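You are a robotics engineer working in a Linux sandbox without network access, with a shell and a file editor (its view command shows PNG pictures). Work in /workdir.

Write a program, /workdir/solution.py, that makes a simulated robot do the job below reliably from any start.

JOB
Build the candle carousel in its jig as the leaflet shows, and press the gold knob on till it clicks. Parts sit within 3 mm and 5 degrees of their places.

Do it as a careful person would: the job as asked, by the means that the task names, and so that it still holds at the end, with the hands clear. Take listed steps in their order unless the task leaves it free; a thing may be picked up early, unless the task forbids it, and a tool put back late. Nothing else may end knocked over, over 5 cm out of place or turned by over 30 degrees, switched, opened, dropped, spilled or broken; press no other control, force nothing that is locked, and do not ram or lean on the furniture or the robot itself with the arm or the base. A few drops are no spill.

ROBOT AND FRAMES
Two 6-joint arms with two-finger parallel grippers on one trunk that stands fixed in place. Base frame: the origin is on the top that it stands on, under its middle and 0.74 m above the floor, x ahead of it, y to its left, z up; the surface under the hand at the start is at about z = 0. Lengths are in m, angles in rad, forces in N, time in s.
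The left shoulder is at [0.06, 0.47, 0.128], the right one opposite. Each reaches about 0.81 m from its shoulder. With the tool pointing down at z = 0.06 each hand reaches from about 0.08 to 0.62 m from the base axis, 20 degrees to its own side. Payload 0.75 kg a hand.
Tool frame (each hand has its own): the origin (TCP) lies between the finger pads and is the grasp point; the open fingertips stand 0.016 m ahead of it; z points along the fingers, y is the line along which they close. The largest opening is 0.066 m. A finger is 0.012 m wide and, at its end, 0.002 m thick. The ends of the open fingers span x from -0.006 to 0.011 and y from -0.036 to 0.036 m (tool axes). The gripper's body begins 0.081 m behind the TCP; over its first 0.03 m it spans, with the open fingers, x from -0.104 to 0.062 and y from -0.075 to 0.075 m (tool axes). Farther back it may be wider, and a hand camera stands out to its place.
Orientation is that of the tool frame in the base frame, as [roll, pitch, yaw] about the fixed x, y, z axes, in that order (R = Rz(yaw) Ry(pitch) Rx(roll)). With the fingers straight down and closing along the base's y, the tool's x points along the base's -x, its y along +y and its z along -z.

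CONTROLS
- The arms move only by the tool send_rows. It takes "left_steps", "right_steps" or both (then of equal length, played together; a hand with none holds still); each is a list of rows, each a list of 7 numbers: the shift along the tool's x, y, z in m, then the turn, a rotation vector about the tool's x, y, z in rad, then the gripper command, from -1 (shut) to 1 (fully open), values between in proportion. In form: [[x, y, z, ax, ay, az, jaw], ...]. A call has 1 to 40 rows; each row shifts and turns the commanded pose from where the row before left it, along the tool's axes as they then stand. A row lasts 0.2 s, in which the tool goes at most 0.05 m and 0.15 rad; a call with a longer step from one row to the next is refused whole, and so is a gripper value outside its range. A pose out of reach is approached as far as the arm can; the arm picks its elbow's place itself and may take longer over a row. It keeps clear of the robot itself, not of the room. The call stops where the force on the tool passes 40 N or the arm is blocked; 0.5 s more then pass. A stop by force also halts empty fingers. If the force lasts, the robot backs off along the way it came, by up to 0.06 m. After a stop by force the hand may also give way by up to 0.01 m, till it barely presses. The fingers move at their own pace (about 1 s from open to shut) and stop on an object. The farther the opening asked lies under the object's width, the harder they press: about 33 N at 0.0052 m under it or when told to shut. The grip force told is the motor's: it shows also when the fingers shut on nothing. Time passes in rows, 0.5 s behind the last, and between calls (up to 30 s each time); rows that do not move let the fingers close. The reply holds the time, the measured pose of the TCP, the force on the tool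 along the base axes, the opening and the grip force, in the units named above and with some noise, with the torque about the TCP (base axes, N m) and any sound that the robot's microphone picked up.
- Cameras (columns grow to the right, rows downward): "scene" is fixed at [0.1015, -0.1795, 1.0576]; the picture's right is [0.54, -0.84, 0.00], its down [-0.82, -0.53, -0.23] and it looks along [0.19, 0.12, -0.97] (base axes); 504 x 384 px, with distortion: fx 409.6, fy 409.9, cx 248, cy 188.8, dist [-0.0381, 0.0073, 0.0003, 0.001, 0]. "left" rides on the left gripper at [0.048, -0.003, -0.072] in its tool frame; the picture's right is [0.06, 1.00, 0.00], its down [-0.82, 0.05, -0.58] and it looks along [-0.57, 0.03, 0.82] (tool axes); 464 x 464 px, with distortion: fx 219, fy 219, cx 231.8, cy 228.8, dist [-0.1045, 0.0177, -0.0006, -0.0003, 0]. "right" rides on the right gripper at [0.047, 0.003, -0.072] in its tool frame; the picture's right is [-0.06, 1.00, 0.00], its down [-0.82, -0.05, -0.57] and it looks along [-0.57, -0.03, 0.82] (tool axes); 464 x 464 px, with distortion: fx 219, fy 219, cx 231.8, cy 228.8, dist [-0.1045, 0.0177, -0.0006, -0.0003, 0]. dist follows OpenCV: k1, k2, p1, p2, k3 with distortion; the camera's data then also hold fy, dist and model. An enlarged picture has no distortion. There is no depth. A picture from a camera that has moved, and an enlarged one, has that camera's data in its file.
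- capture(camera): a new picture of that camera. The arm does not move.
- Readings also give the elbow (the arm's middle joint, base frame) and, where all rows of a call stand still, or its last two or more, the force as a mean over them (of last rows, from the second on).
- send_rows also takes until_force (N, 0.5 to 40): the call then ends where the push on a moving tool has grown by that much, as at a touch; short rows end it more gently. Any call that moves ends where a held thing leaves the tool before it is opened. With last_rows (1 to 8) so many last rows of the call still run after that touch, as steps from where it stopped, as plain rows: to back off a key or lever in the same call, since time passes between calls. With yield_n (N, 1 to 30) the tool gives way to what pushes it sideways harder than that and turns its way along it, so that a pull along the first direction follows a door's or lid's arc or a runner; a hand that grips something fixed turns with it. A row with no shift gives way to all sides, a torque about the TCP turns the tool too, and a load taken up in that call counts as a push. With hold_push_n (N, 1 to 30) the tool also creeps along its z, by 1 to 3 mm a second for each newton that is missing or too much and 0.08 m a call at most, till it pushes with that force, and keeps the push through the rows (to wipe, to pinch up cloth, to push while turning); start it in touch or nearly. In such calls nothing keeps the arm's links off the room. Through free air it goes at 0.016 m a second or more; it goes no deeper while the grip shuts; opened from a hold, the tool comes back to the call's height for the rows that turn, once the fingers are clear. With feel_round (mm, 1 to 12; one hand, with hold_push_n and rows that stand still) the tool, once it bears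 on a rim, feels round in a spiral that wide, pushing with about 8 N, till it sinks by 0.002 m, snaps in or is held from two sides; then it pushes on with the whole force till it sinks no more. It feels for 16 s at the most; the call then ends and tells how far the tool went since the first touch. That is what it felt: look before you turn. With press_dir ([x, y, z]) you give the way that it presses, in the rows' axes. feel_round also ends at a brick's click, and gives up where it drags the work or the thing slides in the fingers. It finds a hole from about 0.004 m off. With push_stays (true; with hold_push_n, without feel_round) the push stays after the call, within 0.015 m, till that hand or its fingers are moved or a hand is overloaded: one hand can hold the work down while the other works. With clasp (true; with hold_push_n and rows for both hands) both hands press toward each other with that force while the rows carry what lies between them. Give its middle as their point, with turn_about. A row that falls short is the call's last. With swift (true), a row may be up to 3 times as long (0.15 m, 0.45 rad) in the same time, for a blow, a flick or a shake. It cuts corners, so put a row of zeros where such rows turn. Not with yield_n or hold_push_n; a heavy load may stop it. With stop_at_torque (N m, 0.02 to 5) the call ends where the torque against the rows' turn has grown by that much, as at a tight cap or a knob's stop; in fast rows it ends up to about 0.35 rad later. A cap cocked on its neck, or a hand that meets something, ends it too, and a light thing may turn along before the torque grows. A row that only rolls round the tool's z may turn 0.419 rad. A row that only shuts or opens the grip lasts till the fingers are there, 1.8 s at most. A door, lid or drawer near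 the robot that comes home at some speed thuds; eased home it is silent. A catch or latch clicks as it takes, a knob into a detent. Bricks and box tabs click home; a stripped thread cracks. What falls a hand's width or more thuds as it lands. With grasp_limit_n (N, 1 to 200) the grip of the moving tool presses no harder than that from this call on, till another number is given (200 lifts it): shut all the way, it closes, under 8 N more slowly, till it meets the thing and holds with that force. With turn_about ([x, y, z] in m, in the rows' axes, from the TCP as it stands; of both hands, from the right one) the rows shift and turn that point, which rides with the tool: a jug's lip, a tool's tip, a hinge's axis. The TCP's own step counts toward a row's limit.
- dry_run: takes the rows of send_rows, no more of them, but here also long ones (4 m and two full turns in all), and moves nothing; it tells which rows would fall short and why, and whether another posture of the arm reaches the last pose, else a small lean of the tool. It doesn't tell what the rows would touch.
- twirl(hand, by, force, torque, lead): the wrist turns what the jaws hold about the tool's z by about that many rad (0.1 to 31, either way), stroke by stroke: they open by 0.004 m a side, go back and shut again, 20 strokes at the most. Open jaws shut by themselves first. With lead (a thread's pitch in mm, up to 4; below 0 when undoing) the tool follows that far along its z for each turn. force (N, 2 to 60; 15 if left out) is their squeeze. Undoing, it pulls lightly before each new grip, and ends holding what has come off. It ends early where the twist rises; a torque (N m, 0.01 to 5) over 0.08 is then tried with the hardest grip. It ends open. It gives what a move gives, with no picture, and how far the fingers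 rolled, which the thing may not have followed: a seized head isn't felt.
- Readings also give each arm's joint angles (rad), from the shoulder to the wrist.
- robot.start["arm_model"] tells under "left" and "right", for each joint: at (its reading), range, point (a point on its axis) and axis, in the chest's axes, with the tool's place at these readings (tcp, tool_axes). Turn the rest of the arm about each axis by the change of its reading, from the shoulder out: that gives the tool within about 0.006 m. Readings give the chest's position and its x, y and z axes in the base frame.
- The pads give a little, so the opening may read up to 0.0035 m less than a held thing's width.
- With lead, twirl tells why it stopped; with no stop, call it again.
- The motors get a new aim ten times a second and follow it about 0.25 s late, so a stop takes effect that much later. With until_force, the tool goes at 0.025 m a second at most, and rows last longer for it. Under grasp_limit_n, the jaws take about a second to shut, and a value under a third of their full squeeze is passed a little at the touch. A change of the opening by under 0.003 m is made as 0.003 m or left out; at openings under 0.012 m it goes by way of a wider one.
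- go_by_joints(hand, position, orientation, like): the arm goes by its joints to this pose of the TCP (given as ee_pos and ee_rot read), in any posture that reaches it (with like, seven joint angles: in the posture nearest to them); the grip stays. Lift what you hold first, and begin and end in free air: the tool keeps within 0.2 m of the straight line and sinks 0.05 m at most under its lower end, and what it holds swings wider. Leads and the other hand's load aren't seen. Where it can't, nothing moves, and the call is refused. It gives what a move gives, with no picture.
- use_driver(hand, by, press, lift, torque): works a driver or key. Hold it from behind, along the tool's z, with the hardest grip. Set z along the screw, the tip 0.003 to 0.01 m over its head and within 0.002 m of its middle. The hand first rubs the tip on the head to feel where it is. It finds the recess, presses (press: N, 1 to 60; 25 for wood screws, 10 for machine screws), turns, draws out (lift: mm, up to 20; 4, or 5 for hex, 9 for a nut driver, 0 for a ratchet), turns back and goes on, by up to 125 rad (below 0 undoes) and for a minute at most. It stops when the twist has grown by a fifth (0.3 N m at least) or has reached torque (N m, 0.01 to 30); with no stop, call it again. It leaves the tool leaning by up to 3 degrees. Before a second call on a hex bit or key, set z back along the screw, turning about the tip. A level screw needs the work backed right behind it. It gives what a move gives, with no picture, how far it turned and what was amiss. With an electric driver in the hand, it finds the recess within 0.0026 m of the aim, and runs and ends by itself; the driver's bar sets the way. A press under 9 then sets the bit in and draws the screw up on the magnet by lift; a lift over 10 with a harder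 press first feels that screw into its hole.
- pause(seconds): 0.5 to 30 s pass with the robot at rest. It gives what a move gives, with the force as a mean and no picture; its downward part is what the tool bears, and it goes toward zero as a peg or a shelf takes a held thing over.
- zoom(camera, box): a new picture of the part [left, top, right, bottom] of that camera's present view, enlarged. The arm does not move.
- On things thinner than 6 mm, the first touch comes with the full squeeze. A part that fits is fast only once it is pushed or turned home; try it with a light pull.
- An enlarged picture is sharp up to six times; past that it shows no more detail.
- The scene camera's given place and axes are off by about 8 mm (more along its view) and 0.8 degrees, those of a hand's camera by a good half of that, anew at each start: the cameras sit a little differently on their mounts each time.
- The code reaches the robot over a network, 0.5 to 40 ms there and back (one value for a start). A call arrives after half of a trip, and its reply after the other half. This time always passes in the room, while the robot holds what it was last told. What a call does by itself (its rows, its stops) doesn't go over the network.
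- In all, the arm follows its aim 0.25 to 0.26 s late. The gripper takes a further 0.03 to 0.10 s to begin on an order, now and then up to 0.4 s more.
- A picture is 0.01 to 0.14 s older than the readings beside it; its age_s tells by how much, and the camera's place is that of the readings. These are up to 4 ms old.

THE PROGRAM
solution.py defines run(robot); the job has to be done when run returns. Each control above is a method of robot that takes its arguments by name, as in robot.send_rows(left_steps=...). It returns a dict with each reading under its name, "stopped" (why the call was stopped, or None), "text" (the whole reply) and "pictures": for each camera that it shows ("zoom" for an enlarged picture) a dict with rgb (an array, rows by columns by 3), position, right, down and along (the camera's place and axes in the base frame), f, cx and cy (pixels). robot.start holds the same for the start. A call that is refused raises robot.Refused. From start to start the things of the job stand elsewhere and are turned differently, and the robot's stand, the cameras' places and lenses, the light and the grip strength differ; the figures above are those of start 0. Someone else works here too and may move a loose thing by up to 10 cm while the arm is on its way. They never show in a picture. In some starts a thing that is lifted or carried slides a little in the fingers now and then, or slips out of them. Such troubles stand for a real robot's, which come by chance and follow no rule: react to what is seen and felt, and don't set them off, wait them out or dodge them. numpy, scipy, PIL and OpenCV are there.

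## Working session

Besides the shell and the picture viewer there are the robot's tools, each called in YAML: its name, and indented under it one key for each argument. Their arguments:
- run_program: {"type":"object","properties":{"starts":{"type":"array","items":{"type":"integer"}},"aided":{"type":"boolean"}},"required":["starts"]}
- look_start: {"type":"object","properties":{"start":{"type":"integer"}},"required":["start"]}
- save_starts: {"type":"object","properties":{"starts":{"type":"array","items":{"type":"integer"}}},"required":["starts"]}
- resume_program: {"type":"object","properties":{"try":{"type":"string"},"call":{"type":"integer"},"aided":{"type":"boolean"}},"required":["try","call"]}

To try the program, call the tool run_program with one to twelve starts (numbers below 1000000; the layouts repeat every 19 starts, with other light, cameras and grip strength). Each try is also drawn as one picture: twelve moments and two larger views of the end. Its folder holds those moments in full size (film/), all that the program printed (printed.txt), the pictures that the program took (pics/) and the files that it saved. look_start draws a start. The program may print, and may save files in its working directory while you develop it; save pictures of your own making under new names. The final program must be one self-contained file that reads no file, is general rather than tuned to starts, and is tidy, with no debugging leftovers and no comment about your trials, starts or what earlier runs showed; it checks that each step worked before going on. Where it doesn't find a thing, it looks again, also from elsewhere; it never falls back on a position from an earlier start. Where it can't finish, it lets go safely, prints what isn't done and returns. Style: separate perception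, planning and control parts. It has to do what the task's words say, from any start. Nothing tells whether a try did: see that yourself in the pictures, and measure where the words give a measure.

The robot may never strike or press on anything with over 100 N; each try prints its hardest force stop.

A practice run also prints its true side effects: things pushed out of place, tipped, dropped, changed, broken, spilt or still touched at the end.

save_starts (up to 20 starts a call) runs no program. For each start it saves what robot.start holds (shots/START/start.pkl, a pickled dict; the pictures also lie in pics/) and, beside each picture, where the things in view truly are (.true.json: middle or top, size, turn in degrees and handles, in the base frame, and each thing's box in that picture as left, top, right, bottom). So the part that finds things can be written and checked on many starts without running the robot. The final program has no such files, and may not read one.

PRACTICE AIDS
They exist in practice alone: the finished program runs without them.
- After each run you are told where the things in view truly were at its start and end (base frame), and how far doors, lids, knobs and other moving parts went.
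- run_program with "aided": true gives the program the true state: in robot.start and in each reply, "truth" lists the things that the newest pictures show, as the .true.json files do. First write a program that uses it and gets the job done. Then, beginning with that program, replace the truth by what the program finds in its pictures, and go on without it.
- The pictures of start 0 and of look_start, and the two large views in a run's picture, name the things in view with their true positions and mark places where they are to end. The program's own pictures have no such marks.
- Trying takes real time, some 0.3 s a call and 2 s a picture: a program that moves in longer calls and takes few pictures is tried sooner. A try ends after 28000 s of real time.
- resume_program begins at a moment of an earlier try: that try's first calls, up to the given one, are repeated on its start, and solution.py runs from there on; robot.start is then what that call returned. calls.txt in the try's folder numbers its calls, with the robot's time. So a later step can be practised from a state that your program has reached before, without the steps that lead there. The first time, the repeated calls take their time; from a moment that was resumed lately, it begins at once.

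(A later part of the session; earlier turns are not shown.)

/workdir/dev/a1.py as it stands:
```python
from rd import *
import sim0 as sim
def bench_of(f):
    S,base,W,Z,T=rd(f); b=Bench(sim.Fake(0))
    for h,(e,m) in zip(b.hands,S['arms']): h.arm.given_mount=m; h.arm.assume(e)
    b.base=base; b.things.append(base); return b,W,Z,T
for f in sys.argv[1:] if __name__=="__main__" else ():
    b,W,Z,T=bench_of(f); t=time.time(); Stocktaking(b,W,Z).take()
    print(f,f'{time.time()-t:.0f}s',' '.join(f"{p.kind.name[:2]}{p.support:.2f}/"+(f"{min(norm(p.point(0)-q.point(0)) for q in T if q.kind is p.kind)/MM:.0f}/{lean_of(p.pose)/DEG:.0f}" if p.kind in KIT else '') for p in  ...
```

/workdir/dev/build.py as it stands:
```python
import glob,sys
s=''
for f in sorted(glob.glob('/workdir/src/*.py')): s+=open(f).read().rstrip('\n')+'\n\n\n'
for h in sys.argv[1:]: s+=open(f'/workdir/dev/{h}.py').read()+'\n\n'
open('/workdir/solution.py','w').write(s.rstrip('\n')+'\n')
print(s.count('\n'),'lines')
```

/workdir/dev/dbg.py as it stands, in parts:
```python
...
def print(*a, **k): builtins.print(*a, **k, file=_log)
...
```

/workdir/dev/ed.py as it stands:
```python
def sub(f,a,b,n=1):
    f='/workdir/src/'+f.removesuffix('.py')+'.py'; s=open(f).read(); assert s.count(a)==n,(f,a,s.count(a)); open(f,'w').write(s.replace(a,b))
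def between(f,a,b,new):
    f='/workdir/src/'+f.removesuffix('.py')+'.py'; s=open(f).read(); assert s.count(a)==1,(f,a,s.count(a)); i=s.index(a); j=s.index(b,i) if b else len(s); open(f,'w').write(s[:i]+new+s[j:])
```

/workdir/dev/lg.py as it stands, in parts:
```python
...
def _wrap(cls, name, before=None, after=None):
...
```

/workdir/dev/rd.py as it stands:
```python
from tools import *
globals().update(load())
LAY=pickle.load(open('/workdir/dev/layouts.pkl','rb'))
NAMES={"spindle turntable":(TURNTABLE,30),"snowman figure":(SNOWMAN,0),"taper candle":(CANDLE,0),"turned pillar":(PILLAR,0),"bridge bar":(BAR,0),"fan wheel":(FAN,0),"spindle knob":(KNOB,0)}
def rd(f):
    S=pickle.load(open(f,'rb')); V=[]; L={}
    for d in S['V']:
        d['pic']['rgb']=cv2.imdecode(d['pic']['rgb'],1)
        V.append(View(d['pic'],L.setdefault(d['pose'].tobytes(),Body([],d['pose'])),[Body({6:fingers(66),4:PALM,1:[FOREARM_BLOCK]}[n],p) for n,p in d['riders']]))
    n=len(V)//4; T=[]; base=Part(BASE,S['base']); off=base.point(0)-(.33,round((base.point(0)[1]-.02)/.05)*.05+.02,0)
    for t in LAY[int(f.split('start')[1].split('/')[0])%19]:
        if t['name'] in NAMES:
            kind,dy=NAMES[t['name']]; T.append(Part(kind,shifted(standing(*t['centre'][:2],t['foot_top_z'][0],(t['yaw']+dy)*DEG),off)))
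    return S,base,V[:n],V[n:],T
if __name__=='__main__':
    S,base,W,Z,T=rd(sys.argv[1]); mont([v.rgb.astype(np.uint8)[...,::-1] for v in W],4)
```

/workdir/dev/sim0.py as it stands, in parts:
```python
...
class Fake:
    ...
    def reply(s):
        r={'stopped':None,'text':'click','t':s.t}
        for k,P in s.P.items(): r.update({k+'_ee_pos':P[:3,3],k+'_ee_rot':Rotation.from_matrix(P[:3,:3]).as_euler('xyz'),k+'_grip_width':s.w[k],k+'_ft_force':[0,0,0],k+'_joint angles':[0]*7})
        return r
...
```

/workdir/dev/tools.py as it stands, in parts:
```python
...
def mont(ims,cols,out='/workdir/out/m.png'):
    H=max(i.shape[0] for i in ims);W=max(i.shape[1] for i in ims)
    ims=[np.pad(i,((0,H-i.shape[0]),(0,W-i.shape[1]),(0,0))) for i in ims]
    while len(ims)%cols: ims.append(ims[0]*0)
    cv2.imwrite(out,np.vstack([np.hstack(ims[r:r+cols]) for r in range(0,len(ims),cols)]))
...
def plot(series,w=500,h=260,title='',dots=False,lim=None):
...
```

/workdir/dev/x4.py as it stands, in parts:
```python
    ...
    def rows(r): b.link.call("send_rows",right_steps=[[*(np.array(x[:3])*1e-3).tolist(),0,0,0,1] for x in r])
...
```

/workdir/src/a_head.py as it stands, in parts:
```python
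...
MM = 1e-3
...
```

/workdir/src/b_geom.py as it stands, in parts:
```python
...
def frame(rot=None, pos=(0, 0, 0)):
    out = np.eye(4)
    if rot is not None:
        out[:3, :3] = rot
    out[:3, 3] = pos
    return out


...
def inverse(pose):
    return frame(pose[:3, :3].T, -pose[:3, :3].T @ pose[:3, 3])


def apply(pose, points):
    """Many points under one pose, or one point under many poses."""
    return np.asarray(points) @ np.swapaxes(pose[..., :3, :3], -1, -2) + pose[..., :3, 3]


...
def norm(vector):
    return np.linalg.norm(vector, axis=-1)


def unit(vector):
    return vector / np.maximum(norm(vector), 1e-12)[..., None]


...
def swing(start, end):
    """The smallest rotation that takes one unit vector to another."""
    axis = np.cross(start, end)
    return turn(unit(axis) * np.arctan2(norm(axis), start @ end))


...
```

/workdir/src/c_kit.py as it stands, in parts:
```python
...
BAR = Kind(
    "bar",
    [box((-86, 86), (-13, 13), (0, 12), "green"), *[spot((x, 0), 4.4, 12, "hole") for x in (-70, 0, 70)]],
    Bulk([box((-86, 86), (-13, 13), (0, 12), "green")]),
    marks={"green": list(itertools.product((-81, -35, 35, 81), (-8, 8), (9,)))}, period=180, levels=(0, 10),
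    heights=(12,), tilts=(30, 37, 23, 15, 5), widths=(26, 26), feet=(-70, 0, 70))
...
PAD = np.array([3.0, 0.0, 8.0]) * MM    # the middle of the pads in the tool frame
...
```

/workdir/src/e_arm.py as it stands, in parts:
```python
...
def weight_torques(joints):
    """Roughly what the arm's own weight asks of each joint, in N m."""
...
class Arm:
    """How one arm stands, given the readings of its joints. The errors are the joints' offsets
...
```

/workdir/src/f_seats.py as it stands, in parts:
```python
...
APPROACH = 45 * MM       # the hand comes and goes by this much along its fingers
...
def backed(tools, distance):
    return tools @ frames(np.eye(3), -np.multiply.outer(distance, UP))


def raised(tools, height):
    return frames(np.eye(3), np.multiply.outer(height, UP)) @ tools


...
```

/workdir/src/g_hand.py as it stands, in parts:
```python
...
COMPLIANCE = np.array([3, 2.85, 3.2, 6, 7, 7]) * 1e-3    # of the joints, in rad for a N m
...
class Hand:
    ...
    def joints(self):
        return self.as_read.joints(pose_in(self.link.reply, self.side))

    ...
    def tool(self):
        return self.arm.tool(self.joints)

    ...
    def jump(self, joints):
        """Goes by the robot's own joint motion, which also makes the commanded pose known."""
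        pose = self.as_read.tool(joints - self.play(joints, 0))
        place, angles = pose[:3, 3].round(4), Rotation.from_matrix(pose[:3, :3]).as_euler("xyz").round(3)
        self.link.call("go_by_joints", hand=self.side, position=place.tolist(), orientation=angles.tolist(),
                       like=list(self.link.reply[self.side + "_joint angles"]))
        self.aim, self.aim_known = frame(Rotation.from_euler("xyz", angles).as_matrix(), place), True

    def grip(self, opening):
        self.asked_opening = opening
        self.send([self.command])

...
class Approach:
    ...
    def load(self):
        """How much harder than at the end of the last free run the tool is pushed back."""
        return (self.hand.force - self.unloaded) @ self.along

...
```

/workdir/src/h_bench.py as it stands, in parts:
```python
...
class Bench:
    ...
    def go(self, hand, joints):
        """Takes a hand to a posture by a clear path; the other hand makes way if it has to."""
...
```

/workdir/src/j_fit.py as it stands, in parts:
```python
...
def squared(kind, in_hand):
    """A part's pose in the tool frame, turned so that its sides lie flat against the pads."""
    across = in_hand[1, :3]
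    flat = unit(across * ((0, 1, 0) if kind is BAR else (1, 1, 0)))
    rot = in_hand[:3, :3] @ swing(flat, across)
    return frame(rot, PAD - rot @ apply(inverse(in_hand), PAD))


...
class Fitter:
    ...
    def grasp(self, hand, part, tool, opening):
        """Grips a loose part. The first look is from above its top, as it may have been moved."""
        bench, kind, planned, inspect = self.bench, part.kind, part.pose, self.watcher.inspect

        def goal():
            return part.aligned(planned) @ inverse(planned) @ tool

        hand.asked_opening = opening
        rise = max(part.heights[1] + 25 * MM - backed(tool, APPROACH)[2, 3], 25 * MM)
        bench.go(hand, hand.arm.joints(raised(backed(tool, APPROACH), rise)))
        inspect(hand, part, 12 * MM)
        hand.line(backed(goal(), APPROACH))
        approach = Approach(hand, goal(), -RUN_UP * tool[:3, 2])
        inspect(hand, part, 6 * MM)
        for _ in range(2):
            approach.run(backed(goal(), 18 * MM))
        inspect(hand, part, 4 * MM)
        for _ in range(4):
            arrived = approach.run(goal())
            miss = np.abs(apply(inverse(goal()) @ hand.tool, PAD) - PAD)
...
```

View /tmp/v.png

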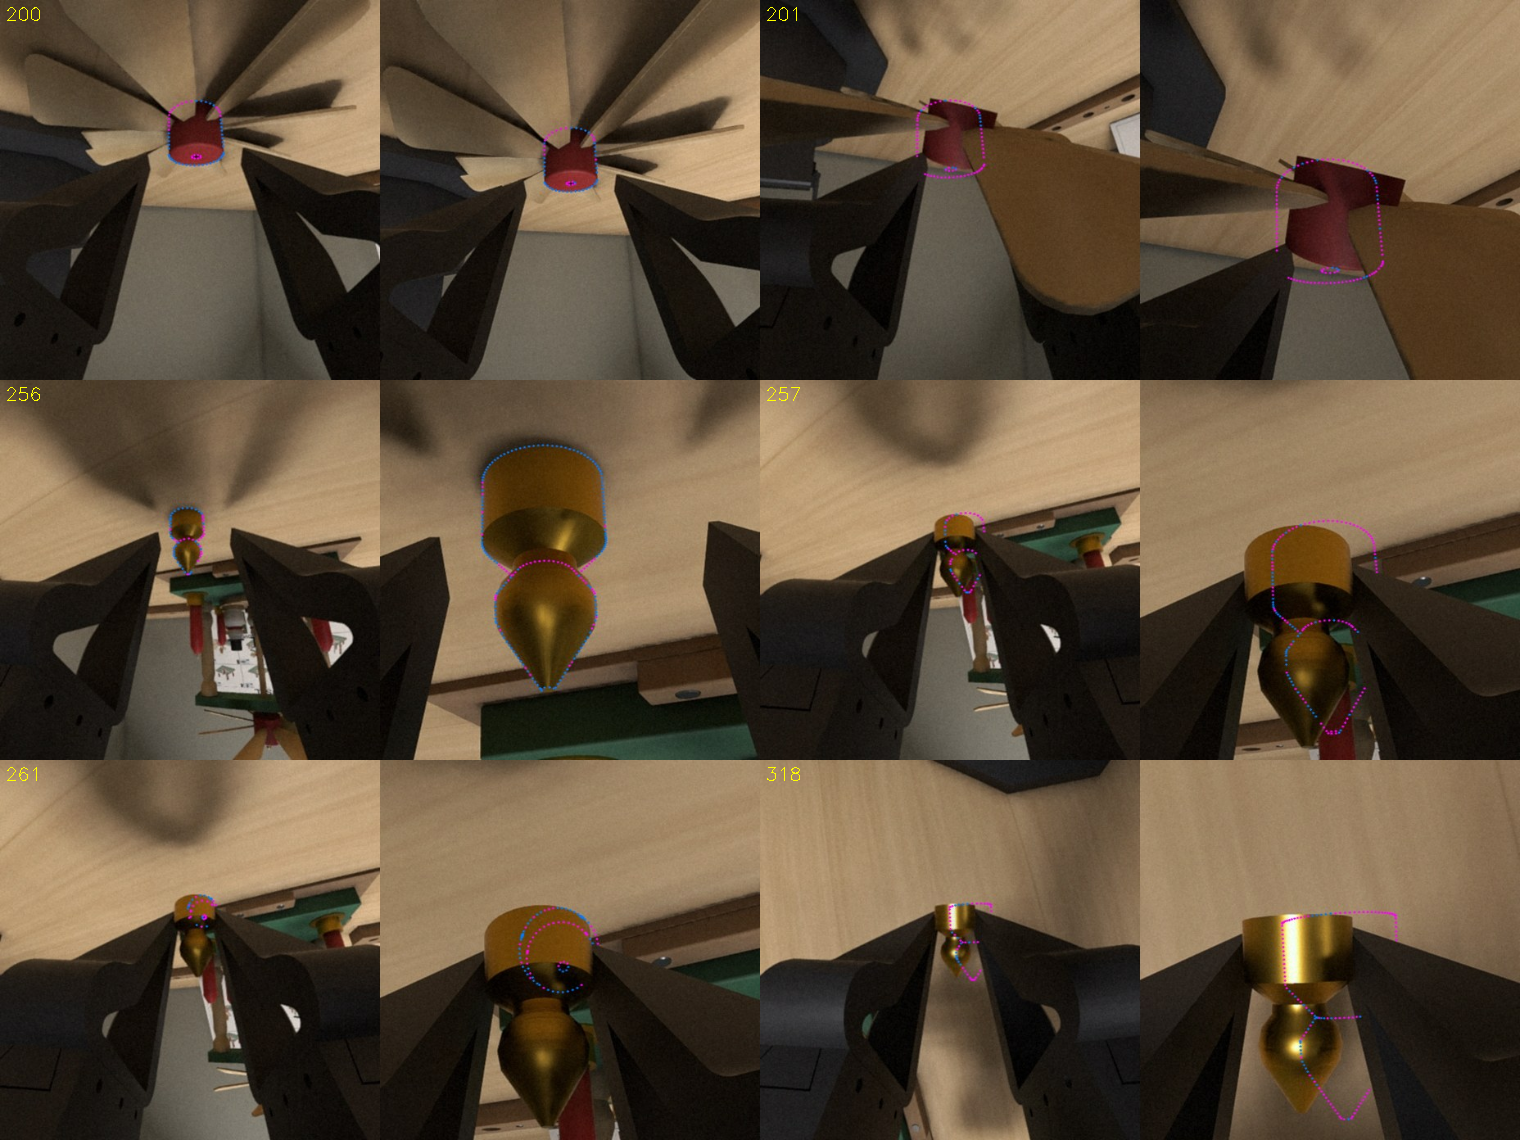

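```bash
cd /workdir/dev; cat > q1.py <<'E'
from a1 import *
d='/workdir/runs/037_start76'; b,W,Z,T=bench_of(sorted(glob.glob(d+'/round*'))[0]); R=b.hands[1]
for s in pickle.load(open(d+'/sends.pkl','rb')):
    if s['side']=='right' and (1570<s['t']<1584 or 1812<s['t']<1824 or 1310<s['t']<1320):
        print(f"{s['t']:.1f} {s['by']:7}", apply(R.arm.tool(s['q']),PAD)/MM, 'q',s['q'], 'cmd-q',(s['c']-s['q'])*1e3, f"w {s['w']/MM:.1f}", s['f'])
E
python3 q1.py; grep -v "^  fit" ../runs/037_start76/log.txt | awk '/t=1950 call 1438/{f=1} f' | grep -v "^     [a-z]* \[" | cut -c1-130 | head -75
```

```text
1312.2 run     [ 148.84 -313.69   36.86] q [ 1.53  0.05  2.4  -0.41  1.32  2.63] cmd-q [  3.36   1.86 -25.89  30.49  11.2    7.01] w 50.1 [-0.8, 0.7, 2.1]
1314.8 run     [ 157.49 -323.7    22.14] q [ 1.5   0.07  2.45 -0.44  1.23  2.66] cmd-q [  2.84   5.06 -32.79  36.41  20.44  -1.6 ] w 50.1 [0.1, 0.9, 2.1]
1315.5 relax   [ 163.44 -328.78   21.71] q [ 1.49  0.07  2.47 -0.47  1.23  2.66] cmd-q [  5.28 -10.62 -24.91  36.5   12.64   1.64] w 50.1 [0.1, 3.1, 1.7]
1316.7 grip    [ 163.77 -330.06   21.32] q [ 1.49  0.07  2.47 -0.47  1.23  2.66] cmd-q [  5.24  -9.95 -29.78  39.42  15.11   0.2 ] w 30.8 [-0.6, 4.1, -0.8]
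1571.2 follow  [ 126.75 -146.7    45.4 ] q [ 1.67  0.25  1.99 -0.54  1.24  2.24] cmd-q [-13.92   4.5  -53.87  25.12  16.68  -5.73] w 38.1 [-0.1, -2.3, 1.7]
1573.9 run     [ 142.32 -161.35   20.03] q [ 1.63  0.28  2.06 -0.57  1.16  2.25] cmd-q [-11.38   5.64 -40.06  24.7   14.95  -2.72] w 38.1 [0.4, -0.2, 1.5]
1576.7 run     [ 139.84 -145.99   26.48] q [ 1.63  0.28  2.01 -0.55  1.17  2.24] cmd-q [-11.39   2.69 -37.66  24.04  14.48  -0.66] w 38.1 [-1.0, 0.7, 0.9]
1579.2 run     [ 151.02 -153.95   11.97] q [ 1.6   0.29  2.06 -0.58  1.11  2.26] cmd-q [ -7.07   3.33 -37.91  25.1   17.44   1.97] w 38.1 [-0.5, 1.9, 1.8]
1580.0 relax   [ 151.29 -155.9    11.02] q [ 1.61  0.29  2.08 -0.6   1.09  2.28] cmd-q [-17.9   -6.72 -32.2   37.33  24.9  -11.59] w 37.6 [-2.7, 6.2, 4.0]
1581.3 grip    [ 150.37 -160.43   10.85] q [ 1.61  0.28  2.09 -0.6   1.1   2.27] cmd-q [-19.48  -4.28 -38.8   29.31  15.45  -7.23] w 18.7 [-3.6, 0.6, 7.0]
1583.0 follow  [ 153.17 -166.82   56.16] q [ 1.61  0.16  2.08 -0.58  1.2   2.21] cmd-q [ -9.21  -8.29 -61.95  31.6   25.69  -8.01] w 18.7 [0.1, 1.7, -4.1]
1814.2 run     [ 158.47 -248.77   10.87] q [ 1.23  0.35  2.02 -0.08  1.41 -0.18] cmd-q [  0.5    3.1  -23.29  35.5   10.61  12.93] w 37.4 [0.0, 4.2, 6.1]
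1816.6 run     [ 156.99 -245.47   10.83] q [ 1.24  0.36  2.01 -0.08  1.41 -0.18] cmd-q [ -5.78  -0.44 -13.77  33.59   6.32  12.48] w 37.4 [2.0, 8.7, 11.4]
1818.9 run     [ 157.87 -248.18   10.85] q [ 1.23  0.35  2.02 -0.08  1.4  -0.18] cmd-q [ -1.83   3.46 -17.87  34.03   7.48  15.51] w 37.6 [0.7, 6.4, 10.6]
1819.7 relax   [ 157.97 -248.73   11.16] q [ 1.23  0.34  2.02 -0.08  1.4  -0.17] cmd-q [-10.6  -11.06 -14.84  18.86  15.69   8.43] w 38.0 [-1.3, 9.5, 4.2]
1820.8 grip    [ 162.6  -252.66   11.06] q [ 1.23  0.34  2.03 -0.1   1.4  -0.16] cmd-q [ -3.22 -12.02 -20.13  37.87  13.97   2.78] w 18.9 [1.0, 3.9, 1.3]
1822.6 follow  [ 166.74 -257.07   55.37] q [ 1.22  0.23  2.01 -0.11  1.52 -0.18] cmd-q [ -0.13 -19.07 -36.55  32.69  19.16  13.71] w 18.9 [-0.5, -0.6, -2.9]
stock 14 views cpu 26 t=1950 call 1438
slow survey 33
===== knob right Seat [ 201.27 -336.76    0.28] -> [ 325.55 -131.24  193.13] open 38 grip 12/35 tilt 35 merit 2.6 t=1950 call 1438
inspect knob [ 201.77 -337.01    0.31] lean 0.1 yaw -0 sup 0.76 moved 0.6
inspect knob [ 201.72 -336.98    0.64] lean 0.3 yaw -3 sup 0.69 moved 0.3
    run  short -3.5 miss 4.7 load 0.0
    run  short -0.4 miss 0.1 load 0.0
inspect knob [ 201.64 -336.76    0.89] lean 0.3 yaw 4 sup 0.62 moved 0.3
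    run  short 1.7 miss 2.1 load 0.0
    run  short 0.3 miss 0.7 load 0.0
gripped 18.6 t=2000 call 1452
watch 0.67 d=2.9 [ 206.99 -339.47   45.27] w=18.6 fz=-3.8  t=2002 call 1455
> back_out right t=2006 call 1457
watch 0.67 d=0.1 [ 208.39 -340.85   54.42] w=18.6 fz=-3.1  t=2007 call 1460
!!!!! no clear way for the right arm @ make/place/carry/go call 1460
Mishap: no clear way for the right arm.
> clear right t=2007 call 1460
> back_out right t=2012 call 1462
watch 0.70 d=0.5 [ 210.95 -341.65   63.9 ] w=18.6 fz=-2.9  t=2013 call 1465
> put_away right t=2016 call 1467
> set_down right t=2024 call 1468
    run  short -1.1 miss 5.6 load 0.0
    go_on  short 1.3 miss 2.4 load 5.9
> release right t=2028 call 1470
> withdraw right t=2033 call 1473
> clear left t=2034 call 1474
> withdraw left t=2034 call 1474
stock 14 views cpu 28 t=2112 call 1547
slow survey 35
===== knob right Seat [241.53  70.47   0.06] -> [ 325.55 -131.24  193.13] open 38 grip 12/18 tilt 18 merit 4.1 t=2112 call 1547
inspect knob [241.42  70.73   0.08] lean 0.3 yaw 121 sup 0.79 moved 0.5
inspect knob [241.19  70.94   0.4 ] lean 0.3 yaw 119 sup 0.74 moved 0.5
    run  short 1.7 miss 4.3 load 0.0
    run  short -0.3 miss 1.6 load 0.0
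inspect knob [241.24  70.88   0.26] lean 0.3 yaw 116 sup 0.73 moved 0.2
    run  short -0.2 miss 1.2 load 0.0
gripped 18.9 t=2160 call 1560
watch 0.72 d=2.6 [240.98  64.93  47.92] w=18.9 fz=-3.4  t=2162 call 1563
watch 0.62 d=1.1 (array([ 5.52, 38.16]), 'lean 0.5') w=18.7 fz=0.6  t=2174 call 1569
    run  short -1.5 miss 2.2 load 0.0
    run  short -0.6 miss 0.7 load 0.0
    run  short -0.0 miss 0.9 load 0.0
    run  short 1.4 miss 0.2 load 0.0
watch 0.56 d=0.8 (array([ 0.73, 14.07]), 'lean 0.9') w=18.7 fz=2.1  t=2193 call 1577
    go_on  short 4.0 miss 1.9 load 8.8
watch 0.58 d=0.6 (array([ 1.49, 10.64]), 'lean 1.2') w=18.7 fz=10.9  t=2204 call 1583
    run  short 0.7 miss 1.2 load 0.0
    run  short 0.7 miss 0.3 load 0.0
watch 0.65 d=0.9 (array([ 1.66, 13.49]), 'lean 0.9') w=18.7 fz=2.0  t=2216 call 1589
    run  short -0.9 miss 1.2 load 0.0
    run  short 0.5 miss 0.4 load 0.0
watch 0.59 d=0.5 (array([ 0.75, 13.25]), 'lean 0.4') w=18.7 fz=1.3  t=2223 call 1595
    go_on  short 4.1 miss 2.6 load 7.8
watch 0.60 d=1.1 (array([ 2.64, 11.03]), 'lean 1.2') w=18.7 fz=9.1  t=2231 call 1600
    run  short -0.2 miss 1.2 load 0.0
    run  short -0.3 miss 1.5 load 0.0
    run  short -0.1 miss 2.6 load 0.0
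    run  short -0.4 miss 0.4 load 0.0
watch 0.64 d=1.5 (array([ 1.44, 11.83]), 'lean 1.5') w=18.7 fz=1.5  t=2249 call 1608
    run  short 1.5 miss 0.3 load 0.0
watch 0.63 d=0.4 (array([ 0.62, 14.29]), 'lean 0.3') w=18.7 fz=2.4  t=2257 call 1613
    go_on  short 4.1 miss 4.2 load 9.5
watch 0.59 d=1.3 (array([ 4.41, 11.  ]), 'lean 3.0') w=18.7 fz=11.9  t=2268 call 1619
    run  short -1.7 miss 0.5 load 0.0
watch 0.57 d=0.5 (array([ 0.33, 10.95]), 'lean 0.8') w=18.7 fz=2.3  t=2277 call 1624
    go_on  short 4.7 miss 3.1 load 8.9
watch 0.60 d=0.8 (array([ 4.12, 11.12]), 'lean 2.5') w=18.7 fz=11.2  t=2284 call 1629
    run  short 1.3 miss 1.1 load 0.0
    run  short -1.0 miss 0.3 load 0.0
watch 0.56 d=0.7 (array([ 0.5 , 11.44]), 'lean 1.0') w=18.7 fz=2.0  t=2294 call 1635
    go_on  short -1.8 miss 1.6 load 0.2
watch 0.63 d=0.6 (array([1.82, 4.25]), 'lean 0.5') w=18.7 fz=2.2  t=2302 call 1640
    go_on  short 2.0 miss 3.0 load 7.4
watch 0.62 d=0.9 (array([2.53, 2.56]), 'lean 0.7') w=18.7 fz=9.4  t=2305 call 1645
> press right t=2305 call 1645
```

```bash
cd /workdir/dev; cat > q2.py <<'E'
from a1 import *
exec(open('/workdir/src/g_hand.py').read().split('class Trouble')[0].split('FULL_OPENING = 66 * MM')[1])
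def res(d,side):
    S=[s for s in pickle.load(open(d+'/sends.pkl','rb')) if s['side']==side]
    return S,np.array([s['t'] for s in S]),np.array([s['q']-s['c']-weight_torques(s['q'])*COMPLIANCE for s in S])*1e3
if __name__=='__main__':
    ims=[]
    for d in sys.argv[1:]:
        for side in('left','right'):
            S,t,r=res('/workdir/runs/'+d,side); ims.append(plot([(t,r[:,k]) for k in range(6)],w=900,h=300,title=d+' '+side+' blue green red yellow purple grey',dots=True,lim=(0,t.max(),-50,50)))
    mont(ims,2)
E
python3 q2.py 037_start76 037_start78 037_start79
```

```text
(no output)
```

View /workdir/out/m.png

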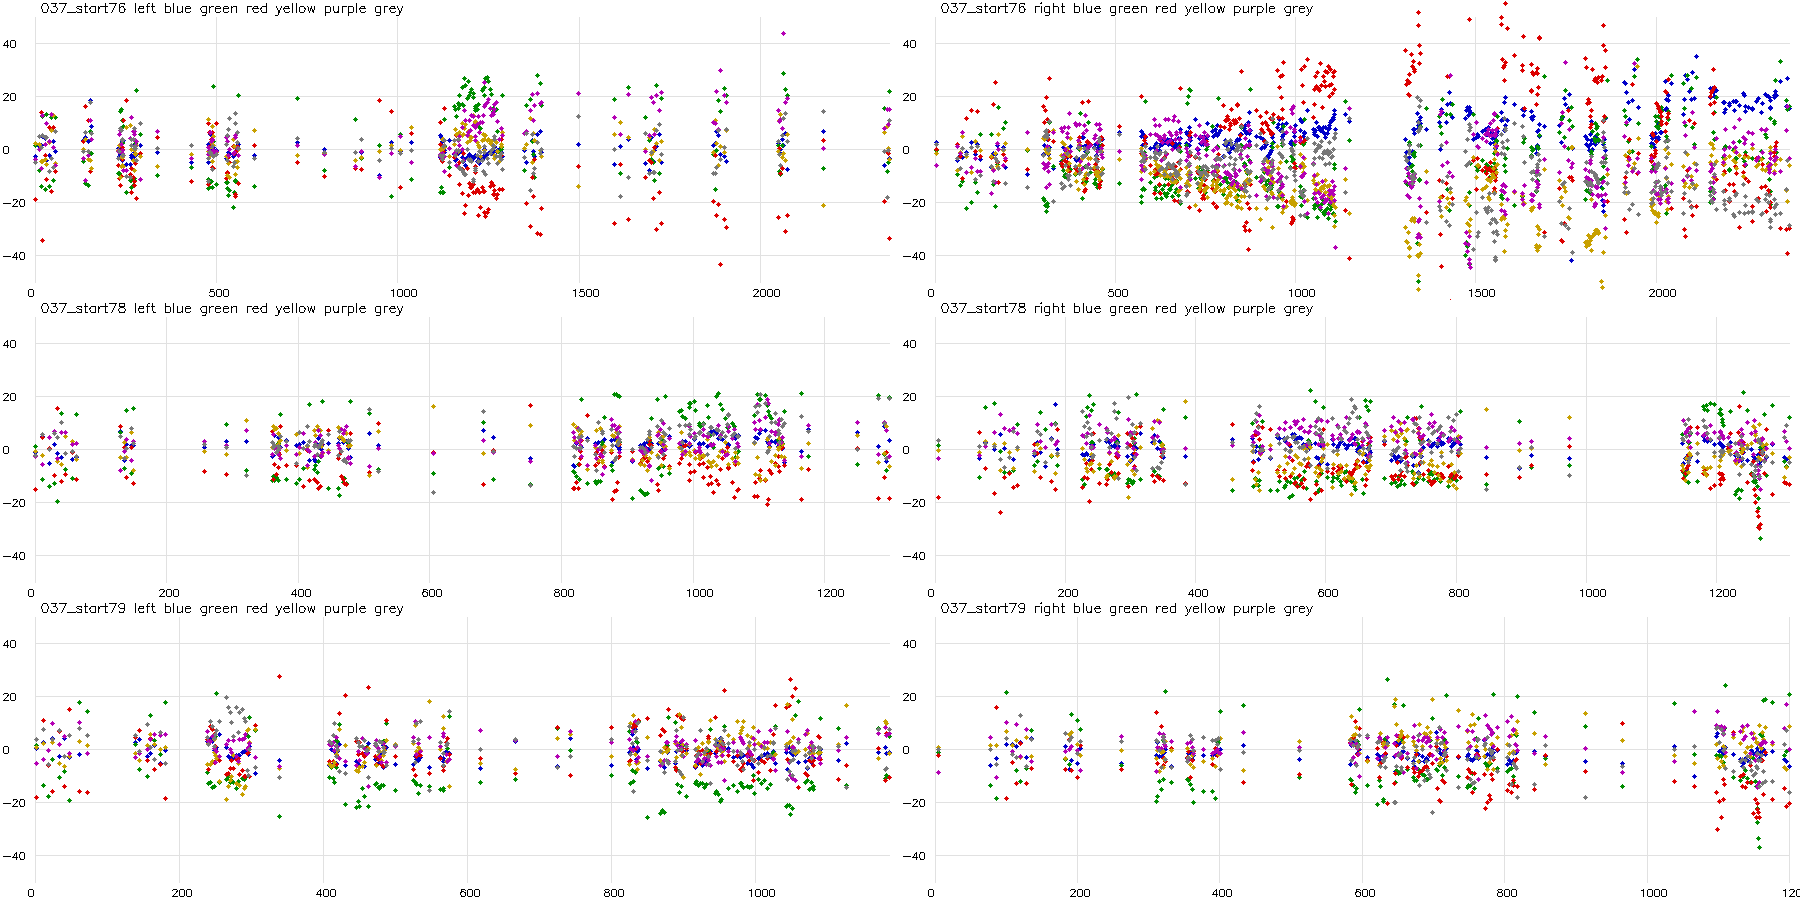

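```bash
cd /workdir/dev; cat > q3.py <<'E'
from q2 import *
def drift(d,side,win=40):
    S,t,r=res(d,side); A=Arm(side); out=[]
    tw=[]
    for s,rr in zip(S,r):
        a=A.tool(s['c']); true=A.tool(s['c']+rr*1e-3); E=true@inverse(a)
        tw.append(np.r_[(apply(E,(.3,0,.1))-(.3,0,.1))/MM, Rotation.from_matrix(E[:3,:3]).as_rotvec()*1e3])
    tw=np.array(tw); return t,tw
if __name__=='__main__':
    for d in sorted(glob.glob('/workdir/runs/0[23][0-9]_start*')):
        if not os.path.exists(d+'/sends.pkl') or int(d.split('/')[-1][:3])<27: continue
        o=[]
        for side in('left','right'):
            t,tw=drift(d,side); n=len(t)//4
            if n<10: continue
            e=np.median(tw[-n:],0)-np.median(tw[:n],0); o.append(f'{norm(e[:3]):4.1f}mm {norm(e[3:]):4.0f}mrad')
        print(d.split('/')[-1],*o,end=' | ')
    ims=[]
    for side in('left','right'):
        t,tw=drift('/workdir/runs/037_start76',side)
        for sl,n in((slice(0,3),'mm'),(slice(3,6),'mrad')): ims.append(plot([(t,x) for x in tw[:,sl].T],w=900,h=330,title=side+' '+n,dots=True))
    mont(ims,2)
E
python3 q3.py
```

```text
027_start41  4.7mm    7mrad  4.0mm   12mrad | 027_start42  2.7mm   13mrad  1.4mm    4mrad | 027_start44  6.3mm   10mrad  1.4mm   12mrad | 027_start45  8.7mm   20mrad  1.8mm   16mrad | 027_start46  7.9mm   11mrad  3.1mm   10mrad | 027_start47  3.0mm    9mrad  1.0mm   13mrad | 027_start48  5.1mm   10mrad  3.1mm   21mrad | 027_start49  1.7mm    4mrad  0.4mm   20mrad | 028_start18  2.5mm    8mrad  5.4mm   15mrad | 028_start19  8.6mm   11mrad  2.7mm   13mrad | 028_start20  1.6mm    6mrad  1.5mm    2mrad | 028_start23  0.5mm    7mrad  1.1mm    8mrad | 028_start24  3.8mm   10mrad  4.1mm   11mrad | 028_start33  1.9mm    6mrad  6.8mm   10mrad | 029_start18  1.3mm    7mrad |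 029_start20  3.9mm    5mrad | 029_start45  5.3mm    8mrad | 030_start50  5.0mm   10mrad  3.7mm   10mrad | 030_start51 11.5mm   18mrad | 030_start52  2.3mm    9mrad  7.2mm   10mrad | 030_start53  2.5mm    2mrad  5.1mm   20mrad | 030_start54  4.9mm    9mrad  4.4mm   11mrad | 030_start55  3.6mm   11mrad  6.8mm   10mrad | 031_start1  1.4mm    3mrad | 031_start2  1.3mm    4mrad  2.3mm    7mrad | 031_start4  3.7mm    6mrad  3.1mm    3mrad | 031_start7  2.8mm    6mrad  1.4mm    3mrad | 032_start10  4.6mm   15mrad  4.9mm    9mrad | 032_start3  2.4mm    7mrad  2.0mm    8mrad | 032_start5  0.4mm    3mrad  2.0mm    3mrad | 032_start6  3.9mm    7mrad  1.0mm   11mrad | 032_start8  4.3mm   13mrad  3.0mm   15mrad | 033_start10  3.7mm   14mrad  1.6mm   13mrad | 033_start3  2.7mm   12mrad  1.4mm    8mrad | 033_start5  1.0mm    5mrad  2.6mm    5mrad | 033_start8  5.3mm    9mrad  2.7mm    7mrad | 034_start58  2.8mm    4mrad | 034_start59  3.2mm    1mrad | 034_start60  3.2mm    6mrad | 034_start61  3.1mm    9mrad | 034_start62 | 034_start63  1.2mm    2mrad | 034_start64  6.4mm   12mrad | 034_start65  4.5mm    6mrad | 034_start66  5.5mm   10mrad | 035_start67  4.0mm    6mrad  2.4mm   11mrad | 035_start68  4.0mm    9mrad  5.1mm   27mrad | 036_start69  6.4mm   16mrad  4.6mm    7mrad | 036_start70  3.5mm    9mrad  1.1mm    2mrad | 036_start71  3.8mm    9mrad  5.7mm   15mrad | 036_start72  9.2mm   22mrad  2.3mm   13mrad | 036_start73  4.4mm   10mrad  4.0mm    9mrad | 036_start74  4.3mm    8mrad  3.2mm    8mrad | 037_start70  7.8mm   11mrad  2.7mm   16mrad | 037_start75  4.6mm    4mrad  0.8mm    6mrad | 037_start76  1.8mm   10mrad 10.3mm   30mrad | 037_start77  3.8mm   11mrad  6.5mm   17mrad | 037_start78  5.6mm   13mrad  2.4mm    5mrad | 037_start79  2.8mm    7mrad  1.6mm    8mrad | 
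```

View /workdir/out/m.png

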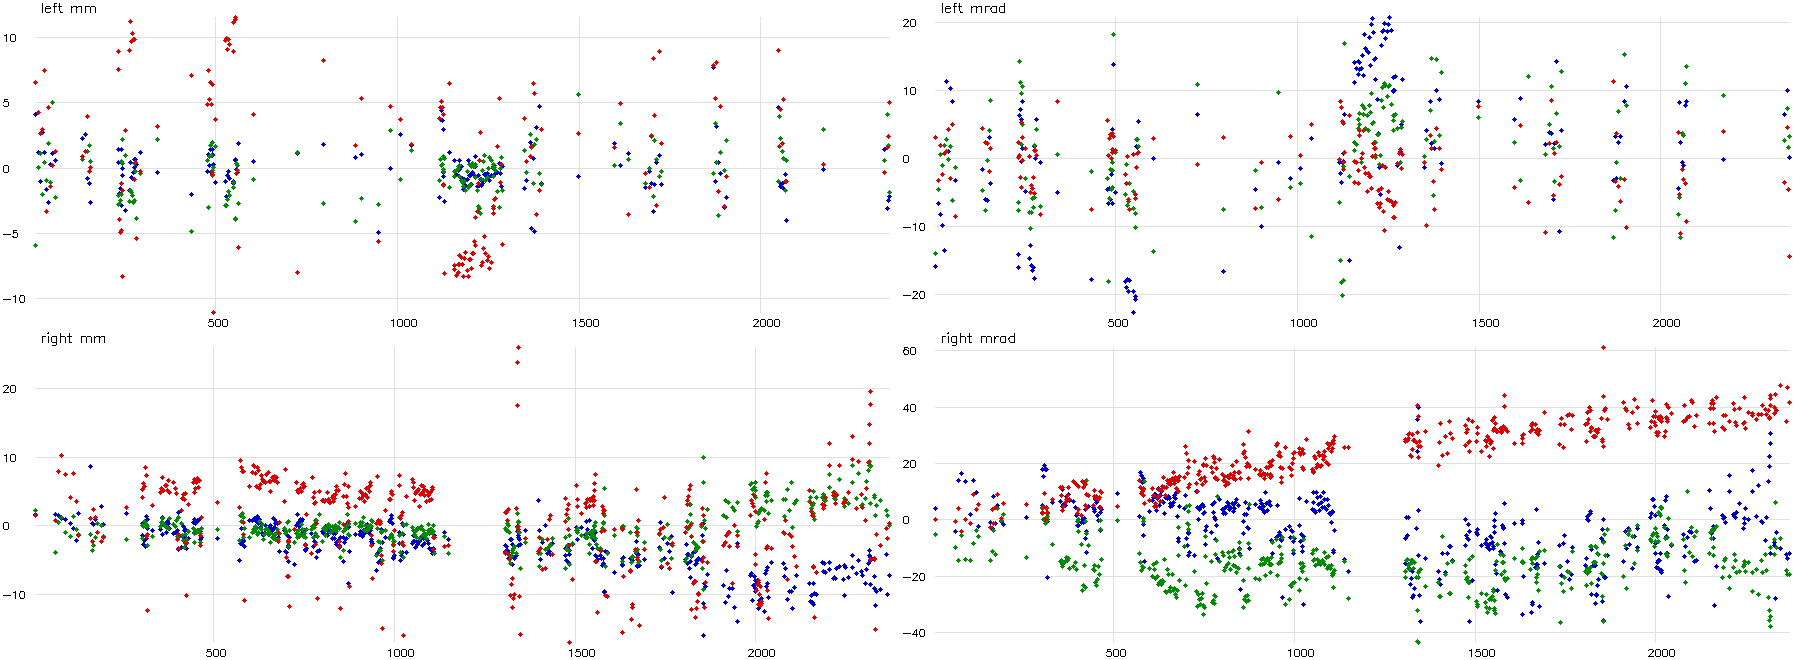

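```bash
cd /workdir/dev; cat > q4.py <<'E'
from q2 import *
out=[];rel=[]
for d in sorted(sum((glob.glob(f'/workdir/runs/{r}_start*') for r in sys.argv[1:]),[])):
    for side in('left','right'):
        S,t,r=res(d,side); A=Arm(side); rows=np.cumsum([len(s['cmds']) for s in S]) if S else []
        for k in range(1,len(S)-1):
            if S[k]['by']=='relax' and S[k+1]['by']=='grip':
                a=A.tool(S[k]['q0']); m=[apply(inverse(a)@A.tool(S[j]['q']),PAD)-PAD for j in (k,k+1)]
                (rel if S[k]['held'] else out).append((rows[k],norm(m[0])/MM,norm(m[1])/MM,d[-11:],side,S[k]['t'],S[k]['held']))
for name,o in(('grasp',out),('release',rel)):
    a=np.array([x[:3] for x in o])
    for lo,hi in((0,1000),(1000,2000),(2000,3000),(3000,4000),(4000,20000)):
        s=a[(a[:,0]>=lo)&(a[:,0]<hi)]
        if len(s): print(name,lo,len(s),'relax',np.percentile(s[:,1],[50,90,100]),'grip',np.percentile(s[:,2],[50,90,100]))
E
python3 q4.py 027 028 035 036 037; grep -n "def route" -A45 ../src/f_plan.py | head -80
```

```text
grasp 0 156 relax [0.44 1.21 3.61] grip [0.58 1.27 5.4 ]
grasp 1000 177 relax [0.75 2.24 8.85] grip [0.99 2.85 9.89]
grasp 2000 39 relax [1.66 3.46 7.97] grip [1.97 4.2  9.14]
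grasp 3000 6 relax [1.07 3.16 4.  ] grip [2.86 6.66 6.75]
grasp 4000 1 relax [3.5 3.5 3.5] grip [5.05 5.05 5.05]
release 0 131 relax [0.37 0.8  2.8 ] grip [0.66 1.5  2.91]
release 1000 189 relax [0.38 1.11 3.25] grip [0.82 1.94 4.26]
release 2000 47 relax [0.41 1.22 2.25] grip [0.95 2.11 6.32]
release 3000 7 relax [0.6  4.37 5.8 ] grip [0.94 6.16 6.82]
release 4000 2 relax [0.95 1.26 1.34] grip [1.36 1.41 1.42]
93:    def route(self, start, goal):
94-        """Corners of a clear path in joint space, or None. The margins grow from what the two
95-        ends have to the full travelling margins; more slowly, if there is no other way."""
96-        ends = np.array([start, goal])
97-        end_gaps = self.gaps(ends) - 2 * MM
98-        for share, count in ((1, 150), (0.6, 250), (0.3, 500)):
99-            least = np.minimum(end_gaps, np.maximum(share * end_gaps, 3 * MM))
100-
101-            def clear(joints):
102-                away = norm((joints[:, None] - ends) * LEVERS)[..., None]
103-                needed = np.minimum((least + away * share * (0.1, 0.35)).min(1), (TRAVEL_GAP, self.floor))
104-                return (self.gaps(joints) >= needed).all(1)
105-
106-            way = join(ends, [goal, *self.detours(start, goal, count)], clear)
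107-            if way is not None:
108-                return np.array(corners_of(way, clear))
109-        return None
110-
111-    def detours(self, start, goal, count):
112-        """Random postures above, behind and beside the direct way and its two ends."""
113-        share = np.clip(DICE.uniform(-0.5, 1.5, (count, 1)), 0, 1)
114-        tools = self.arm.tool(start + share * (goal - start))
115-        inward = unit((self.arm.root[:3, 3] - tools[:, :3, 3]) * (1, 1, 0))
116-        shift = DICE.uniform(0, 0.25, share.shape) * UP + DICE.uniform(-0.03, 0.2, share.shape) * inward
117-        size = DICE.uniform(0.2, 1, share.shape)
118-        tools[:, :3, 3] += shift * size
119-        joints = self.arm.joints(tools) + DICE.normal(0, 1, (count, 6)) * size * (0.2, 0.05, 0.05, 0.1, 0.15, 0.2)
120-        return np.clip(joints, LOWEST, HIGHEST)
121-
122-
123-def viewpoints(arm, target, distances, slopes, count=1500):
124-    """Random reachable postures whose camera sees the target, or one of many, clear of the fingers,
125-    from within the given ranges of distance and of the angle at which it looks down."""
126-    bearing, slope = DICE.uniform(-np.pi, np.pi, count), DICE.uniform(*slopes, count) * DEG
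127-    sight = np.c_[np.cos(slope) * np.cos(bearing), np.cos(slope) * np.sin(bearing), -np.sin(slope)]
128-    eyes = DICE.choice(np.atleast_2d(target), count) - sight * DICE.uniform(*distances, (count, 1))
129-    tools = tool_at(eyes, bearing + DICE.uniform(-20, 20, count) * DEG, DICE.uniform(62, 85, count) * DEG - slope)
130-    tools[:, :3, 3] -= tools[:, :3, :3] @ arm.mount[:3, 3]
131-    joints = arm.joints(tools)
132-    return joints[(slack(joints) > 0.05) & (np.maximum(tools[:, 0, 3], eyes[:, 0]) < 0.58)]
133-
134-
```

```bash
cd /workdir/dev; python3 - <<'E'
from ed import *
sub('j_fit.py','''    """A part's pose in the tool frame, turned so that its sides lie flat against the pads."""
    across = in_hand[1, :3]
    flat = unit(across * ((0, 1, 0) if kind is BAR else (1, 1, 0)))
    rot = in_hand[:3, :3] @ swing(flat, across)
    return frame(rot, PAD - rot @ apply(inverse(in_hand), PAD))
''','''    """A part's pose in the tool frame, set midway between the pads with its sides flat against them."""
    across, pad = in_hand[1, :3], apply(inverse(in_hand), PAD)
    flat = unit(across * ((0, 1, 0) if kind is BAR else (1, 1, 0)))
    rot = in_hand[:3, :3] @ swing(flat, across)
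    return frame(rot, PAD - rot @ (pad - (pad @ flat) * flat))
''')
sub('j_fit.py','''        bench.go(hand, hand.arm.joints(raised(backed(tool, APPROACH), rise)))
''','''        bench.go(hand, hand.arm.joints(raised(backed(tool, APPROACH), rise)))
        hand.renew_aim()
''')
sub('g_hand.py','''    def grip(self, opening):''','''    def renew_aim(self):
        """Over many rows the robot's commanded pose creeps off the one kept here; this sets it anew, in free air."""
        with contextlib.suppress(Trouble):
            self.jump(self.joints)

    def grip(self, opening):''')
E
grep -n "^PAD" ../src/*.py; cat >> lg.py <<'E'
def _jb(s, j): return s.tool, s.link.reply["t"]
_wrap(Hand, "jump", _jb, lambda s, r, x, j: print("   jump", s.side, f"{norm(s.tool[:3,3]-x[0][:3,3])/MM:.1f} mm {s.link.reply['t']-x[1]:.1f} s", s.link.reply.get("stopped")))
E
grep -v "^  fit" ../runs/037_start78/log.txt | sed -n '/===== bar/,/===== fan/p' | grep -v "    run " | cut -c1-130; python3 rw.py | head -2
```

```text
../src/c_kit.py:150:PAD = np.array([3.0, 0.0, 8.0]) * MM    # the middle of the pads in the tool frame
===== bar left Seat [508.75 227.87  -0.57] -> [323.76 -26.47 147.  ] open 44 grip 12/30 tilt 30 merit 1.9 t=936 call 707
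inspect bar [507.47 226.54   0.23] lean 0.4 yaw -65 sup 0.99 moved 2.3
inspect bar [507.75 226.57  -0.21] lean 0.3 yaw -64 sup 0.99 moved 0.5
inspect bar [507.64 226.63  -0.09] lean 0.4 yaw -64 sup 0.99 moved 0.2
gripped 25.3 t=957 call 720
watch 0.88 d=1.8 [508.77 225.59  46.58] w=25.3 fz=-3.6  t=958 call 725
watch 0.88 d=1.3 (array([ 0.33, 72.73]), 'lean 1.0') w=25.3 fz=-0.1  t=974 call 736
watch 0.87 d=0.7 (array([ 0.58, 59.5 ]), 'lean 0.3') w=25.3 fz=2.2  t=984 call 747
    go_on  short 0.2 miss 0.5 load -3.0
watch 0.86 d=0.6 (array([ 0.73, 51.65]), 'lean 0.1') w=25.3 fz=-0.8  t=989 call 756
    go_on  short 0.1 miss 1.5 load -1.0
watch 0.81 d=0.5 (array([ 2.72, 22.94]), 'lean 0.3') w=25.3 fz=1.2  t=996 call 767
watch 0.85 d=0.3 (array([ 0.62, 23.37]), 'lean 0.3') w=25.3 fz=1.4  t=1004 call 777
    go_on  short -0.5 miss 1.3 load 0.0
watch 0.82 d=0.6 (array([ 1.46, 16.05]), 'lean 0.4') w=25.3 fz=1.4  t=1011 call 788
    go_on  short -1.5 miss 1.4 load -0.3
watch 0.81 d=0.2 (array([ 1.67, 13.67]), 'lean 0.4') w=25.3 fz=1.1  t=1016 call 798
watch 0.83 d=2.5 (array([ 1.29, 21.68]), 'lean 1.2') w=25.3 fz=6.3  t=1031 call 811
watch 0.84 d=0.2 (array([ 0.37, 21.86]), 'lean 0.2') w=25.3 fz=1.5  t=1044 call 823
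    go_on  short 0.5 miss 0.4 load -0.8
watch 0.83 d=0.2 (array([ 0.54, 16.43]), 'lean 0.3') w=25.3 fz=0.7  t=1048 call 832
    go_on  short 0.3 miss 2.8 load -0.1
watch 0.83 d=0.9 (array([ 3.82, 15.97]), 'lean 0.4') w=25.3 fz=1.4  t=1054 call 843
slid 10.3 [ 1.9  -2.4  -0.97  0.74  7.71 -0.17]
watch 0.78 d=10.3 (array([ 3.13, 26.12]), 'lean 7.5') w=25.3 fz=7.8  t=1069 call 864
watch 0.74 d=5.8 (array([ 2.62, 25.46]), 'lean 0.8') w=25.3 fz=-0.1  t=1103 call 877
watch 0.81 d=0.5 (array([ 0.54, 22.14]), 'lean 0.2') w=25.3 fz=1.0  t=1110 call 886
    go_on  short -2.0 miss 1.0 load -0.3
watch 0.81 d=0.5 (array([ 1.21, 13.99]), 'lean 0.4') w=25.3 fz=0.7  t=1115 call 897
    go_on  short -0.9 miss 1.2 load -0.9
watch 0.82 d=0.1 (array([ 1.44, 14.31]), 'lean 0.4') w=25.3 fz=0.1  t=1120 call 906
    go_on  short 0.4 miss 1.6 load 0.1
watch 0.78 d=0.4 (array([1.12, 8.85]), 'lean 0.5') w=25.3 fz=1.1  t=1125 call 916
    go_on  short 0.7 miss 2.1 load -0.7
watch 0.80 d=0.3 (array([2.04, 0.96]), 'lean 0.5') w=25.3 fz=0.3  t=1132 call 928
> release left t=1132 call 928
confirm 0.89 [0.76 0.05] lean 0.1 t=1138 call 939
===== fan right Seat [ 278.53 -295.21   -0.41] -> [323.41 -26.24 167.22] open 50 grip 22/20 tilt 20 merit 2.1 t=1138 call 939
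pad in part [ -2.31   1.2  115.8 ]
0.68 [381.07 -48.45  46.84] 19.732555448172892 pad [  4.46  -2.89 169.52] 37s
```

```bash
cd /workdir; python3 dev/build.py dbg lg; python3 -c "import ast;ast.parse(open('solution.py').read())"
```

```text
2900 lines
```

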